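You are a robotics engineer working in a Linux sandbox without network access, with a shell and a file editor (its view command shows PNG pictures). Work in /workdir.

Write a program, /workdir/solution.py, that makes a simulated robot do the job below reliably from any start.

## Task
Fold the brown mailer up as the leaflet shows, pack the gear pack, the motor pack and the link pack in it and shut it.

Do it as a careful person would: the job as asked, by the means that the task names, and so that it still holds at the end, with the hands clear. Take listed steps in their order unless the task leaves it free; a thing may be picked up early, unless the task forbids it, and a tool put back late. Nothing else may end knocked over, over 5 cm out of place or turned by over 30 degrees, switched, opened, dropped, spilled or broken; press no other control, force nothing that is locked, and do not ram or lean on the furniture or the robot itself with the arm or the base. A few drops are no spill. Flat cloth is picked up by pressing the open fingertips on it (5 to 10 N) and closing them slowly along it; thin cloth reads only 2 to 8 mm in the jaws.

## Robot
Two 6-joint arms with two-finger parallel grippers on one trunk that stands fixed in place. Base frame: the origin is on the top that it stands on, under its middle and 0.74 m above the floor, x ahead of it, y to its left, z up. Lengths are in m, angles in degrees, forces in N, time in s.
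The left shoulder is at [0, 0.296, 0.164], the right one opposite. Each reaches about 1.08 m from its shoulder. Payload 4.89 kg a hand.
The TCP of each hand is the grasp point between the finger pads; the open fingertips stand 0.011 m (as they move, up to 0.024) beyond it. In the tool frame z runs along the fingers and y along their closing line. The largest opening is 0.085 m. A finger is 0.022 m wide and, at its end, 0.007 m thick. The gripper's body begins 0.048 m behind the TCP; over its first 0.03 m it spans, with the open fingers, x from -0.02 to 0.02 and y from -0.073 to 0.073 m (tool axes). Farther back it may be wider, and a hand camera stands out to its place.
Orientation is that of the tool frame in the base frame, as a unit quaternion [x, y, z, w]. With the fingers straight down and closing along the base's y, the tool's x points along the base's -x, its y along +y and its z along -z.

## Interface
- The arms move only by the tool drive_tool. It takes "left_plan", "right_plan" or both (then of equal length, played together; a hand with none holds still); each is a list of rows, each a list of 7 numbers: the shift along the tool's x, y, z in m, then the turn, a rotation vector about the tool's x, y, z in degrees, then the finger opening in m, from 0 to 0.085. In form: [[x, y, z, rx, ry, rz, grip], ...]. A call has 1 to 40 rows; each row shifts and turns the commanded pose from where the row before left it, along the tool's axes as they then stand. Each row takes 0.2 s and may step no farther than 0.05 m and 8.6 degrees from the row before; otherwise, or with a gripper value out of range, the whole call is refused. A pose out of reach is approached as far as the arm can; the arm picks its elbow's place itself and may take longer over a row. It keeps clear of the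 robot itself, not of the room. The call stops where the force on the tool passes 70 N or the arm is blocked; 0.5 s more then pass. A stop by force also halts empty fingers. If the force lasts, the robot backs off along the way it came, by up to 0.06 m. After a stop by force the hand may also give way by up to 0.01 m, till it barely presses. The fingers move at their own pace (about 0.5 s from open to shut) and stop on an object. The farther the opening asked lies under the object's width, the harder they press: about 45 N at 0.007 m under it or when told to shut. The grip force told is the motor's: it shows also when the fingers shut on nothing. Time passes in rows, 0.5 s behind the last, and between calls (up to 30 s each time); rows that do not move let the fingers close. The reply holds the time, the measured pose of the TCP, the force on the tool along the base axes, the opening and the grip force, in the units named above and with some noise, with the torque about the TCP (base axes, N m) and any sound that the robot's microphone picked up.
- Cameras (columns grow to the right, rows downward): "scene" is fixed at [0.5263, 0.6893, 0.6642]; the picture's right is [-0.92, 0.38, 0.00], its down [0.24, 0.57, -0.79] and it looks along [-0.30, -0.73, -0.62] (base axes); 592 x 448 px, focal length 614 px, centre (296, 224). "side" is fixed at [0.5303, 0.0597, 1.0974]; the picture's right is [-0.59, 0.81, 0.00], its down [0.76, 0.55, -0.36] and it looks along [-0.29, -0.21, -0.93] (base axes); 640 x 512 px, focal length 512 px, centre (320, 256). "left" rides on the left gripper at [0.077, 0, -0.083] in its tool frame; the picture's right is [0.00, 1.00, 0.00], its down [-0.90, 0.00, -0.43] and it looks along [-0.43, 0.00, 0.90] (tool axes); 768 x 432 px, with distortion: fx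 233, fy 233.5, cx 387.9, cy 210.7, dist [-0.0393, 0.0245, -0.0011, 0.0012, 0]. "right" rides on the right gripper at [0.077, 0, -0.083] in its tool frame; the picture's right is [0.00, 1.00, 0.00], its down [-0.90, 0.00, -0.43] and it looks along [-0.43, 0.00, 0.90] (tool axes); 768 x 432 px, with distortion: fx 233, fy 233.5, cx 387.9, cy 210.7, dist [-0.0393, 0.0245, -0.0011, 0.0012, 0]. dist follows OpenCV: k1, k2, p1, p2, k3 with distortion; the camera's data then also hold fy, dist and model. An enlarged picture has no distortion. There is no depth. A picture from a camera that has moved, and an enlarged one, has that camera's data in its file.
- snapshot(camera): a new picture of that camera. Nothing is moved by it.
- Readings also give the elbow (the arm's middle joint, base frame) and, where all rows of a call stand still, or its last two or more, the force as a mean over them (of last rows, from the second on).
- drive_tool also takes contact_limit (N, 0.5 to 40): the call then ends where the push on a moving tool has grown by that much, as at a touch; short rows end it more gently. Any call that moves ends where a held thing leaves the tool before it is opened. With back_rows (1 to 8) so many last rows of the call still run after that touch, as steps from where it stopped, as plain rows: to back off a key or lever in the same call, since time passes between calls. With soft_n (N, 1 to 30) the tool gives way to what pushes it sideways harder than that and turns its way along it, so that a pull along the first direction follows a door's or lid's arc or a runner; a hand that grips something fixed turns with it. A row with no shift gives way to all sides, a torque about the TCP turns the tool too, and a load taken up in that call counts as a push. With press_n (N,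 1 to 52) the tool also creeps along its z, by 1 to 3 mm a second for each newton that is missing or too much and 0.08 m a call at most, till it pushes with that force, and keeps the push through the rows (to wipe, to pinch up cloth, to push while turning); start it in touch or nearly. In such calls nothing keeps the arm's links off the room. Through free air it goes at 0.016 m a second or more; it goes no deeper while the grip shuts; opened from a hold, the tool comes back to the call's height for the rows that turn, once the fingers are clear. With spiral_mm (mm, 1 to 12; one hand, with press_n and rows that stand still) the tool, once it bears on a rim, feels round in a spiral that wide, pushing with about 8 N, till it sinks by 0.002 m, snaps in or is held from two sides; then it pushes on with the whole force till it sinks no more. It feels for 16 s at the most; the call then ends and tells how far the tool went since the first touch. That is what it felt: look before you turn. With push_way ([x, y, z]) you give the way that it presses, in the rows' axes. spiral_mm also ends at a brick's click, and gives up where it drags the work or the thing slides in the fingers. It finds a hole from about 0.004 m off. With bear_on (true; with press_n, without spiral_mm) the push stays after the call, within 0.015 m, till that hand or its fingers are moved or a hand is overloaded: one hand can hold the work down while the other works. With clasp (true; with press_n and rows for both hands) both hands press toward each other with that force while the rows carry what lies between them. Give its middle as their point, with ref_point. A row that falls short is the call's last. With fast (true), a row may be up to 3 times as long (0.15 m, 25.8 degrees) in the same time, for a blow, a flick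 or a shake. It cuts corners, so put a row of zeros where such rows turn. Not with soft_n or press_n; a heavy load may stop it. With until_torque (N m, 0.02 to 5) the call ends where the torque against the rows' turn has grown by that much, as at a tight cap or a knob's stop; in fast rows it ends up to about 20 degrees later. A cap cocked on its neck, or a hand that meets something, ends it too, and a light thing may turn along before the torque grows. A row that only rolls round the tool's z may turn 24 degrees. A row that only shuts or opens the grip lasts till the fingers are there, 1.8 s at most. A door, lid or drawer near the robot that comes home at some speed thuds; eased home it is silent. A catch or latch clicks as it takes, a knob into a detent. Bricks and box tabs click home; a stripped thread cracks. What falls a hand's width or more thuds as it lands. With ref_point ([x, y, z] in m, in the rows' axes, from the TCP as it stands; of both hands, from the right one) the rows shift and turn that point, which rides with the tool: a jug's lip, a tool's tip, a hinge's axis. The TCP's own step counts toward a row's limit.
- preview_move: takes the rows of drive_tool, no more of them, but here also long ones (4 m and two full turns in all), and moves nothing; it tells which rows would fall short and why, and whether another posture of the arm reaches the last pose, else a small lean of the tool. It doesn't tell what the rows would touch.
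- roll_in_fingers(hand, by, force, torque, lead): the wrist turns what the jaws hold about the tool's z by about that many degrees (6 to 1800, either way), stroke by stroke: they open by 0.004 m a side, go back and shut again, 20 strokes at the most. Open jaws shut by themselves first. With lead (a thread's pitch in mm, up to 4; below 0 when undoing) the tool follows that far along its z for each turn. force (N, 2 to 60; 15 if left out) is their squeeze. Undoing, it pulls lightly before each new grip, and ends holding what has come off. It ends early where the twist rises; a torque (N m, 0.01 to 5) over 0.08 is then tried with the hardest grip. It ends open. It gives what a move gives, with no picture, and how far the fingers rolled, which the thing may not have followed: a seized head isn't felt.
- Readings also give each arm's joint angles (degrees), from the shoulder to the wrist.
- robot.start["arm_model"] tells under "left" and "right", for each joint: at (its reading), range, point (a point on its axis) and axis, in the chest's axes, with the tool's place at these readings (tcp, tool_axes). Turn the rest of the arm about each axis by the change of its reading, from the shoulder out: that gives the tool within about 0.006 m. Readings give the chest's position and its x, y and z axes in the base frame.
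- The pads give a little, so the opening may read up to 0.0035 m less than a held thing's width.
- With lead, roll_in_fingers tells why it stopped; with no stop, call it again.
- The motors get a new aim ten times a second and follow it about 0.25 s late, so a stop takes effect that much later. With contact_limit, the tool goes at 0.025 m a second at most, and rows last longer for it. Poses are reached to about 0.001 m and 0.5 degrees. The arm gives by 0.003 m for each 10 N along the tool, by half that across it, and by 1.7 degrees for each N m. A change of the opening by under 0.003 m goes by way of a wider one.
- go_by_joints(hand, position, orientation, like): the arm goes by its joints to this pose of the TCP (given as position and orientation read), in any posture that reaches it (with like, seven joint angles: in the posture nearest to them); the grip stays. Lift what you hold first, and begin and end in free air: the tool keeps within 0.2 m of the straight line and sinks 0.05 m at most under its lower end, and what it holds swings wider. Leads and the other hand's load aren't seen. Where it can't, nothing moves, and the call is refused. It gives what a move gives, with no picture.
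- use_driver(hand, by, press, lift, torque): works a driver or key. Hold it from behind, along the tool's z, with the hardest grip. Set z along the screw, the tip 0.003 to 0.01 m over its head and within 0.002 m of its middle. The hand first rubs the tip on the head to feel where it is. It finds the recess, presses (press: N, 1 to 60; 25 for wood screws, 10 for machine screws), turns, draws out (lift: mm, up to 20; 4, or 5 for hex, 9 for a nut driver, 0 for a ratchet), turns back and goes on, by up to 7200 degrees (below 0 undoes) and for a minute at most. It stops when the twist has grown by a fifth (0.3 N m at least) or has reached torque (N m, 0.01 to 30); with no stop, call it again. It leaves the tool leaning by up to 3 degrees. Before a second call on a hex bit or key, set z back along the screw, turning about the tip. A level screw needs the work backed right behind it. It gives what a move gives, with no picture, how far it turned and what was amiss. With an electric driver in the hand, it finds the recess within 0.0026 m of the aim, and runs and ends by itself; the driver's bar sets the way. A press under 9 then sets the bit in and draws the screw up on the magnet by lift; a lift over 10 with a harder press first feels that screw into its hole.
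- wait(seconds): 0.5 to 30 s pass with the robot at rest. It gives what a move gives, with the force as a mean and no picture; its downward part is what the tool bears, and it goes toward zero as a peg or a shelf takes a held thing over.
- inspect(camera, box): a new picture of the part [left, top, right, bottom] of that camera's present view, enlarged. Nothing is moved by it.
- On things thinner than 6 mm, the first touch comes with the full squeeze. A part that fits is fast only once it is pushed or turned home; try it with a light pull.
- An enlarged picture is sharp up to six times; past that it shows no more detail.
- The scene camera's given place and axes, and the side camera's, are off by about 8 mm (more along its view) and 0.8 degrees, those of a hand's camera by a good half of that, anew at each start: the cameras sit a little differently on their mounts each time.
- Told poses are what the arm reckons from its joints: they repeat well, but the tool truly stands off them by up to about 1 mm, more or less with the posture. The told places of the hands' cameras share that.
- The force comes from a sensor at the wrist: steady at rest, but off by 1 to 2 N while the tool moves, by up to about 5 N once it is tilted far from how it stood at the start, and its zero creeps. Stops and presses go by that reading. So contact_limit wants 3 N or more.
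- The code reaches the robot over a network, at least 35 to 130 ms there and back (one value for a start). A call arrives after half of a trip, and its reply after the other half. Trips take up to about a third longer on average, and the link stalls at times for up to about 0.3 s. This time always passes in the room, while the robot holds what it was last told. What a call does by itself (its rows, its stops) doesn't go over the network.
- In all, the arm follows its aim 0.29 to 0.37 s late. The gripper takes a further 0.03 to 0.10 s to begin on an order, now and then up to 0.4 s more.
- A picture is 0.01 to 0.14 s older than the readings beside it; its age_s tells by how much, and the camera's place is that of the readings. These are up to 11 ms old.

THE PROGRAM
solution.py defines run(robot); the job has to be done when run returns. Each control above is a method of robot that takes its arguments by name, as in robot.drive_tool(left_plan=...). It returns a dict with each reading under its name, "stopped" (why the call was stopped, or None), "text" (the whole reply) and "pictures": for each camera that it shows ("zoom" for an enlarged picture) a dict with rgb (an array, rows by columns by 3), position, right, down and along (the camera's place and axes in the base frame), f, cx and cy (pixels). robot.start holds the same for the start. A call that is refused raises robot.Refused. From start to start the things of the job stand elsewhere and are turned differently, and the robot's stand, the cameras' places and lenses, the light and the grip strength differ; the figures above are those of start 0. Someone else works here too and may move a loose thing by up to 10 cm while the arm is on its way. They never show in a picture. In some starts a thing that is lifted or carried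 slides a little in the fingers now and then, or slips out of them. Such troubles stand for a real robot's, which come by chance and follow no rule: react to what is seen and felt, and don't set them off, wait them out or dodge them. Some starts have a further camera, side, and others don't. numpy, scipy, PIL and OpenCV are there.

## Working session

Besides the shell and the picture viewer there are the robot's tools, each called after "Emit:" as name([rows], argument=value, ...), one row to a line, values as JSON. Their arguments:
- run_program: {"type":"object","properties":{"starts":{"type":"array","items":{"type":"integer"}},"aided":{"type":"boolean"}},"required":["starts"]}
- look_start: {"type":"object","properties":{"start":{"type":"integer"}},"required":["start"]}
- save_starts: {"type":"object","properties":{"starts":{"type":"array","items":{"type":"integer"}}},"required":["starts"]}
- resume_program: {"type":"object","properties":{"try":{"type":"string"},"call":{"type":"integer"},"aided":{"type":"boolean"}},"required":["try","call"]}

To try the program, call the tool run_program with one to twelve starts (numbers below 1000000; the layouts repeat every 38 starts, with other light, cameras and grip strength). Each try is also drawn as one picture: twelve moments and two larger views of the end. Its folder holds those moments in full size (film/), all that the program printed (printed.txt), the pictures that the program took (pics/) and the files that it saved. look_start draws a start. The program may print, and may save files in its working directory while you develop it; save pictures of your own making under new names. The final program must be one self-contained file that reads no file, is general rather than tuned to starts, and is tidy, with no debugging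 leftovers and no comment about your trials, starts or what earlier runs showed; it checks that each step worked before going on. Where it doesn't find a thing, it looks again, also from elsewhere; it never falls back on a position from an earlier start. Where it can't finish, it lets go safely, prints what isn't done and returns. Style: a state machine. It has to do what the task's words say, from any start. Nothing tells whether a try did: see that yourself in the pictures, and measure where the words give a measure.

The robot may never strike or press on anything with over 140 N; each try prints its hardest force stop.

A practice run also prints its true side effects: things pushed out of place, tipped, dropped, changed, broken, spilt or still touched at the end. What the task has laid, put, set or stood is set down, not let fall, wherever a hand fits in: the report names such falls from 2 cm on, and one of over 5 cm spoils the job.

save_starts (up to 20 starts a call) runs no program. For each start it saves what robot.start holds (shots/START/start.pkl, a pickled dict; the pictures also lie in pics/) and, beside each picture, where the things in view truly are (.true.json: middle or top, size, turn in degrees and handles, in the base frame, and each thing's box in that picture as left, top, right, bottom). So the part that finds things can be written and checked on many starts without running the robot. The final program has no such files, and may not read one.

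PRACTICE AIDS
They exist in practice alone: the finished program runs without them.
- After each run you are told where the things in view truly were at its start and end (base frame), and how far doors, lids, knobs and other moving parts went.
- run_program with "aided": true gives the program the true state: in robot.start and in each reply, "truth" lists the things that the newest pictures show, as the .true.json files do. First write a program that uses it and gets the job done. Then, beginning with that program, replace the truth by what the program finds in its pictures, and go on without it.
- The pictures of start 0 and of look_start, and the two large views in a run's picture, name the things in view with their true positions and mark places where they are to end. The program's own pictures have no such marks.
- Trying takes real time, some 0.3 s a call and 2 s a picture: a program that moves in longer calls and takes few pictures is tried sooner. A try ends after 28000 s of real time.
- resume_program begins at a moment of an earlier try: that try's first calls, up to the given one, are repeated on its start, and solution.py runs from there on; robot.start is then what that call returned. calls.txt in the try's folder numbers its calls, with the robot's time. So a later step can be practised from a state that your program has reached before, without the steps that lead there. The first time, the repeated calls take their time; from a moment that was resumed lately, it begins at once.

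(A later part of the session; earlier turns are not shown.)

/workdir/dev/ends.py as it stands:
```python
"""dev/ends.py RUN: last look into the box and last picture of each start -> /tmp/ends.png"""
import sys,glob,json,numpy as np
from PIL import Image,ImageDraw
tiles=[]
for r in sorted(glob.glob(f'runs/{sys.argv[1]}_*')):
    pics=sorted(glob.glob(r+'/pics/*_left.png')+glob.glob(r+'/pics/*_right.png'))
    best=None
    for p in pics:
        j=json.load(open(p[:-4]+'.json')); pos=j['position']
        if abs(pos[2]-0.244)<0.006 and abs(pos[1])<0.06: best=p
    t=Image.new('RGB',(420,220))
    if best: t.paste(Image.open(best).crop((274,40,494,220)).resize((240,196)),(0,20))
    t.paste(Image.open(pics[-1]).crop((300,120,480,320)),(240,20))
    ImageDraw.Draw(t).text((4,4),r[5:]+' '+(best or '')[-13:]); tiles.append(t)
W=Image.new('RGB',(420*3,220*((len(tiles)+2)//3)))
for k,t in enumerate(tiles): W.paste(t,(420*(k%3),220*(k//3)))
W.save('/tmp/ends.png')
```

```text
truly, at the start (base frame, m): brown mailer middle [0.245, -0.135, 0.002], turned 128.0 degrees; gear pack middle [0.276, -0.502, 0.008], turned 122.0 degrees; brown mailer inside top [0.242, -0.137, 0.003], turned 128.0 degrees; motor pack middle [0.227, 0.138, 0.009], turned -25.0 degrees; link pack middle [0.197, 0.305, 0.008], turned 176.0 degrees; brown mailer left inner wall middle [0.382, -0.312, 0.002], turned to 0.0 degrees (shut 90.0, open 0.0); brown mailer left wall top middle [0.358, -0.281, 0.002], turned to 0.0 degrees (shut 90.0, open 0.0); brown mailer left outer wall middle [0.334, -0.249, 0.002], turned to 0.0 degrees (shut 90.0, open 0.0); brown mailer left front ear middle [0.408, -0.179, 0.002], turned to -0.0 degrees (shut 90.0, open 0.0); brown mailer left back ear middle [0.247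, -0.304, 0.002], turned to 0.0 degrees (shut 90.0, open 0.0); brown mailer front wall middle [0.326, -0.072, 0.002], turned to 0.0 degrees (shut 90.0, open 0.0); brown mailer left lid wing middle [0.159, -0.359, 0.002], turned to 0.0 degrees (shut 90.0, open 0.0)
truly, at the end (base frame, m): brown mailer middle [0.326, -0.002, 0.002], turned -89.0 degrees; gear pack middle [0.331, -0.056, 0.011], turned -180.0 degrees; brown mailer inside top [0.33, -0.002, 0.003], turned -89.0 degrees; motor pack middle [0.33, 0.057, 0.012], turned 1.0 degrees; link pack middle [0.328, 0.002, 0.011], turned -179.0 degrees; brown mailer left wall top middle [0.324, 0.103, 0.075], turned to 90.9 degrees (shut 90.0, open 0.0); brown mailer right wall top middle [0.328, -0.107, 0.075], turned to 88.0 degrees (shut 90.0, open 0.0); brown mailer left lid wing middle [0.324, 0.094, 0.047], turned to 92.8 degrees (shut 90.0, open 0.0); brown mailer right lid wing middle [0.328, -0.098, 0.047], turned to 91.1 degrees (shut 90.0, open 0.0); brown mailer left outer wall middle [0.324, 0.107, 0.038], turned to 89.6 degrees (shut 90.0, open 0.0); brown mailer right outer wall middle [0.328, -0.11, 0.038], turned to 89.6 degrees (shut 90.0, open 0.0); brown mailer right front ear middle [0.292, -0.108, 0.037], turned to 89.6 degrees (shut 90.0, open 0.0); brown mailer left front ear middle [0.287, 0.103, 0.037], turned to 89.6 degrees (shut 90.0, open 0.0); brown mailer left inner wall middle [0.324, 0.1, 0.038], turned to 88.6 degrees (shut 90.0, open 0.0); brown mailer right inner wall middle [0.328, -0.103, 0.039], turned to 91.4 degrees (shut 90.0, open 0.0); brown mailer left back ear middle [0.36, 0.104, 0.037], turned to 89.6 degrees (shut 90.0, open 0.0)
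truly, parts that move: brown mailer left inner wall turns from 90 (shut) to 0 (open) degrees: 0 at the start, -0.4 to 110.6 on the way, 88.6 at the end; brown mailer left wall top turns from 90 (shut) to 0 (open) degrees: 0 at the start, 0 to 91.9 on the way, 90.9 at the end; brown mailer left outer wall turns from 90 (shut) to 0 (open) degrees: 0 at the start, -0.1 to 90.5 on the way, 89.6 at the end; brown mailer left front ear turns from 90 (shut) to 0 (open) degrees: -0 at the start, -76.5 to 148.4 on the way, 89.6 at the end; brown mailer left back ear turns from 90 (shut) to 0 (open) degrees: 0 at the start, -77.4 to 149 on the way, 89.6 at the end; brown mailer front wall turns from 90 (shut) to 0 (open) degrees: 0 at the start, 0 to 160.9 on the way, 90 at the end; brown mailer left lid wing turns from 90 (shut) to 0 (open) degrees: 0 at the start, 0 to 160.9 on the way, 92.8 at the end; brown mailer back wall turns from 90 (shut) to 0 (open) degrees: -0 at the start, -0 to 161.2 on the way, 90.3 at the end
The mailer is folded, packed and shut.

start 533: the program ran to its end; ended at 619 s after 320 calls; force stops 0; side effects: none; picture: runs/070_start533/film.png
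truly, at the start (base frame, m): brown mailer middle [0.306, -0.048, 0.002], turned 79.0 degrees; gear pack middle [0.344, -0.431, 0.008], turned -16.0 degrees; brown mailer inside top [0.302, -0.047, 0.003], turned 79.0 degrees; motor pack middle [0.181, 0.238, 0.009], turned 149.0 degrees; link pack middle [0.2, 0.352, 0.008], turned 171.0 degrees; brown mailer left front ear middle [0.379, -0.2, 0.002], turned to -0.0 degrees (shut 90.0, open 0.0); brown mailer front wall middle [0.406, -0.068, 0.002], turned to 0.0 degrees (shut 90.0, open 0.0); brown mailer left outer wall middle [0.277, -0.19, 0.002], turned to 0.0 degrees (shut 90.0, open 0.0); brown mailer left wall top middle [0.269, -0.229, 0.002], turned to 0.0 degrees (shut 90.0, open 0.0); brown mailer left inner wall middle [0.262, -0.267, 0.002], turned to 0.0 degrees (shut 90.0, open 0.0); brown mailer right front ear middle [0.432, 0.065, 0.002], turned to -0.0 degrees (shut 90.0, open 0.0); brown mailer right inner wall middle [0.35, 0.172, 0.002], turned to 0.0 degrees (shut 90.0, open 0.0); brown mailer right wall top middle [0.342, 0.134, 0.002], turned to 0.0 degrees (shut 90.0, open 0.0); brown mailer right outer wall middle [0.334, 0.095, 0.002], turned to -0.0 degrees (shut 90.0, open 0.0); brown mailer left back ear middle [0.179, -0.16, 0.002], turned to 0.0 degrees (shut 90.0, open 0.0)
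truly, at the end (base frame, m): brown mailer middle [0.32, 0.005, 0.002], turned -89.0 degrees; gear pack middle [0.325, -0.046, 0.011], turned 1.0 degrees; brown mailer inside top [0.324, 0.005, 0.003], turned -89.0 degrees; motor pack middle [0.325, 0.064, 0.012], turned -180.0 degrees; link pack middle [0.325, 0.01, 0.011], turned -178.0 degrees; brown mailer left wall top middle [0.319, 0.11, 0.074], turned to 91.4 degrees (shut 90.0, open 0.0); brown mailer right wall top middle [0.322, -0.1, 0.075], turned to 86.1 degrees (shut 90.0, open 0.0); brown mailer left lid wing middle [0.321, 0.101, 0.046], turned to 91.5 degrees (shut 90.0, open 0.0); brown mailer right lid wing middle [0.323, -0.09, 0.046], turned to 93.0 degrees (shut 90.0, open 0.0); brown mailer left outer wall middle [0.319, 0.114, 0.038], turned to 89.6 degrees (shut 90.0, open 0.0); brown mailer left front ear middle [0.283, 0.11, 0.036], turned to 89.6 degrees (shut 90.0, open 0.0); brown mailer right outer wall middle [0.322, -0.103, 0.038], turned to 89.6 degrees (shut 90.0, open 0.0); brown mailer left inner wall middle [0.319, 0.106, 0.038], turned to 88.0 degrees (shut 90.0, open 0.0); brown mailer right front ear middle [0.286, -0.101, 0.036], turned to 89.6 degrees (shut 90.0, open 0.0); brown mailer right inner wall middle [0.322, -0.096, 0.039], turned to 93.3 degrees (shut 90.0, open 0.0); brown mailer left back ear middle [0.356, 0.111, 0.037], turned to 89.6 degrees (shut 90.0, open 0.0)
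truly, parts that move: brown mailer left front ear turns from 90 (shut) to 0 (open) degrees: -0 at the start, -76.2 to 148.9 on the way, 89.6 at the end; brown mailer front wall turns from 90 (shut) to 0 (open) degrees: 0 at the start, 0 to 160.8 on the way, 90.7 at the end; brown mailer left outer wall turns from 90 (shut) to 0 (open) degrees: 0 at the start, -0.1 to 90.4 on the way, 89.6 at the end; brown mailer left wall top turns from 90 (shut) to 0 (open) degrees: 0 at the start, 0 to 91.8 on the way, 91.4 at the end; brown mailer left inner wall turns from 90 (shut) to 0 (open) degrees: 0 at the start, -0.5 to 109.4 on the way, 88 at the end; brown mailer right front ear turns from 90 (shut) to 0 (open) degrees: -0 at the start, -76.2 to 150.7 on the way, 89.6 at the end; brown mailer right inner wall turns from 90 (shut) to 0 (open) degrees: 0 at the start, -0.5 to 120.9 on the way, 93.3 at the end; brown mailer right wall top turns from 90 (shut) to 0 (open) degrees: 0 at the start, 0 to 87.2 on the way, 86.1 at the end
The mailer is folded, packed and shut.

start 535: the program ran to its end; ended at 600 s after 313 calls; force stops 0; side effects: none; picture: runs/070_start535/film.png
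truly, at the start (base frame, m): brown mailer middle [0.23, -0.068, 0.002], turned 83.0 degrees; gear pack middle [0.27, -0.521, 0.008], turned 146.0 degrees; brown mailer inside top [0.226, -0.067, 0.003], turned 83.0 degrees; motor pack middle [0.301, 0.298, 0.009], turned 148.0 degrees; link pack middle [0.035, 0.201, 0.008], turned -28.0 degrees; brown mailer right front ear middle [0.348, 0.054, 0.002], turned to -0.0 degrees (shut 90.0, open 0.0); brown mailer right inner wall middle [0.257, 0.155, 0.002], turned to 0.0 degrees (shut 90.0, open 0.0); brown mailer right wall top middle [0.253, 0.116, 0.002], turned to 0.0 degrees (shut 90.0, open 0.0); brown mailer right outer wall middle [0.248, 0.076, 0.002], turned to -0.0 degrees (shut 90.0, open 0.0); brown mailer front wall middle [0.332, -0.08, 0.002], turned to 0.0 degrees (shut 90.0, open 0.0)
truly, at the end (base frame, m): brown mailer middle [0.322, 0.0, 0.002], turned -89.0 degrees; gear pack middle [0.326, -0.052, 0.011], turned -179.0 degrees; brown mailer inside top [0.326, 0.0, 0.003], turned -89.0 degrees; motor pack middle [0.324, 0.06, 0.012], turned 1.0 degrees; link pack middle [0.325, 0.004, 0.011], turned 1.0 degrees; brown mailer right wall top middle [0.324, -0.105, 0.074], turned to 92.7 degrees (shut 90.0, open 0.0); brown mailer left wall top middle [0.32, 0.105, 0.074], turned to 93.7 degrees (shut 90.0, open 0.0); brown mailer right lid wing middle [0.324, -0.097, 0.046], turned to 91.4 degrees (shut 90.0, open 0.0); brown mailer left lid wing middle [0.32, 0.096, 0.046], turned to 92.6 degrees (shut 90.0, open 0.0); brown mailer right front ear middle [0.287, -0.106, 0.037], turned to 89.6 degrees (shut 90.0, open 0.0); brown mailer right outer wall middle [0.324, -0.109, 0.038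], turned to 89.6 degrees (shut 90.0, open 0.0); brown mailer left outer wall middle [0.32, 0.108, 0.038], turned to 89.6 degrees (shut 90.0, open 0.0); brown mailer left front ear middle [0.283, 0.104, 0.037], turned to 89.6 degrees (shut 90.0, open 0.0); brown mailer right inner wall middle [0.324, -0.102, 0.038], turned to 86.7 degrees (shut 90.0, open 0.0); brown mailer left inner wall middle [0.32, 0.101, 0.038], turned to 85.7 degrees (shut 90.0, open 0.0); brown mailer left back ear middle [0.356, 0.105, 0.036], turned to 89.6 degrees (shut 90.0, open 0.0)
truly, parts that move: brown mailer right front ear turns from 90 (shut) to 0 (open) degrees: -0 at the start, -76.6 to 151.4 on the way, 89.6 at the end; brown mailer right inner wall turns from 90 (shut) to 0 (open) degrees: 0 at the start, -0.8 to 119.9 on the way, 86.7 at the end; brown mailer right wall top turns from 90 (shut) to 0 (open) degrees: 0 at the start, 0 to 94.1 on the way, 92.7 at the end; brown mailer right outer wall turns from 90 (shut) to 0 (open) degrees: -0 at the start, -0.1 to 90.4 on the way, 89.6 at the end; brown mailer front wall turns from 90 (shut) to 0 (open) degrees: 0 at the start, 0 to 160.9 on the way, 89.2 at the end; brown mailer left front ear turns from 90 (shut) to 0 (open) degrees: -0 at the start, -76.6 to 150.8 on the way, 89.6 at the end; brown mailer left outer wall turns from 90 (shut) to 0 (open) degrees: 0 at the start, -0.1 to 90.4 on the way, 89.6 at the end; brown mailer left wall top turns from 90 (shut) to 0 (open) degrees: 0 at the start, 0 to 98.1 on the way, 93.7 at the end
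The mailer is folded, packed and shut.
```

```bash
cd /workdir && python3 dev/ends.py 070; cat runs/070_start*/printed.txt | sort | uniq -c; cmp solution.py dev/final_070.py && cmp solution.py runs/070_start535/solution.py && echo same; grep -n -i -E "truth|open\(|pickle|imread|imwrite|debug|TODO|start [0-9]" solution.py; tail -5 solution.py
```

```text
     12 The mailer is folded, packed and shut.
      1 Trouble with packing the motor pack: the fingers did not close on the motor pack
      1 Trouble with raising the front wall: the fingers did not close on the gear pack
same
        folder.leave_back(-1)


def run(robot):
    Job(robot).run()
```

View /tmp/ends.png

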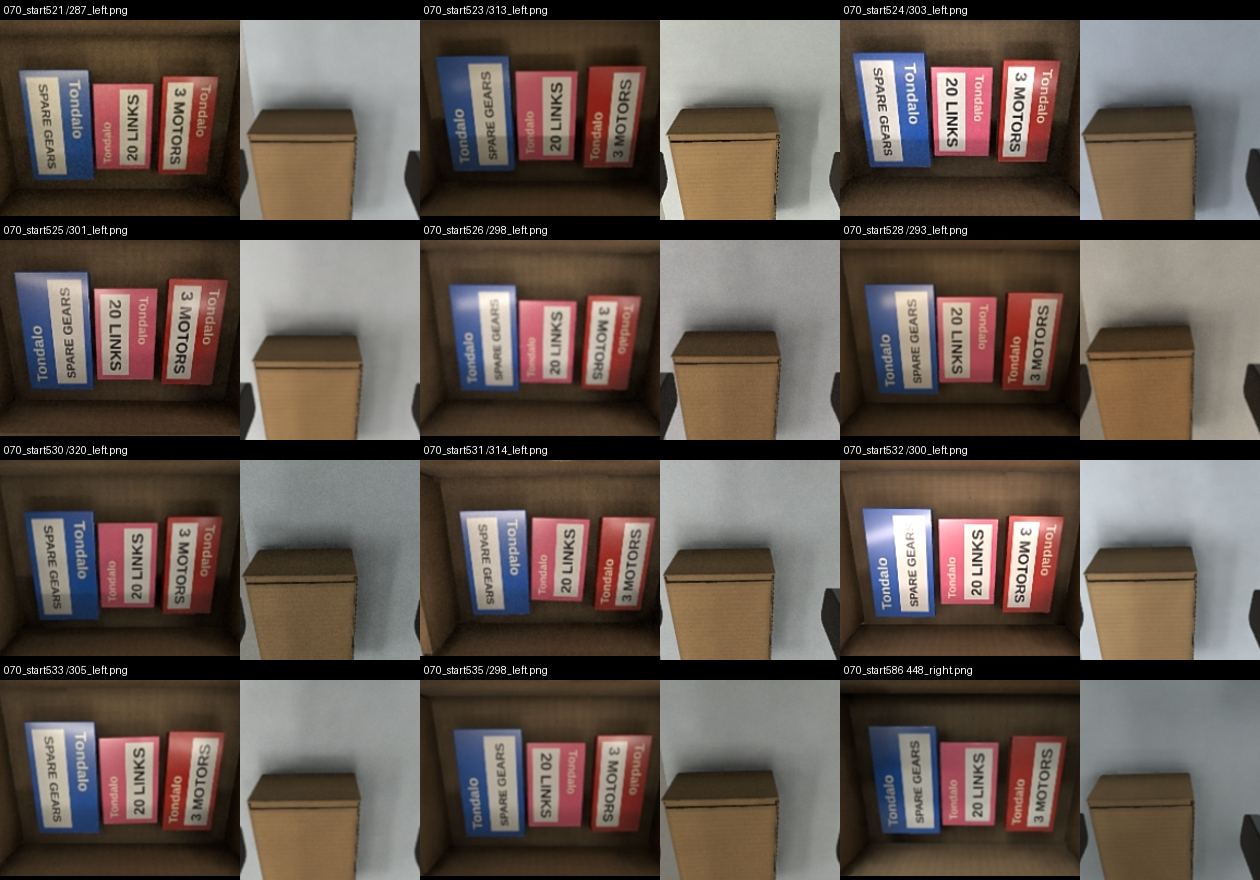

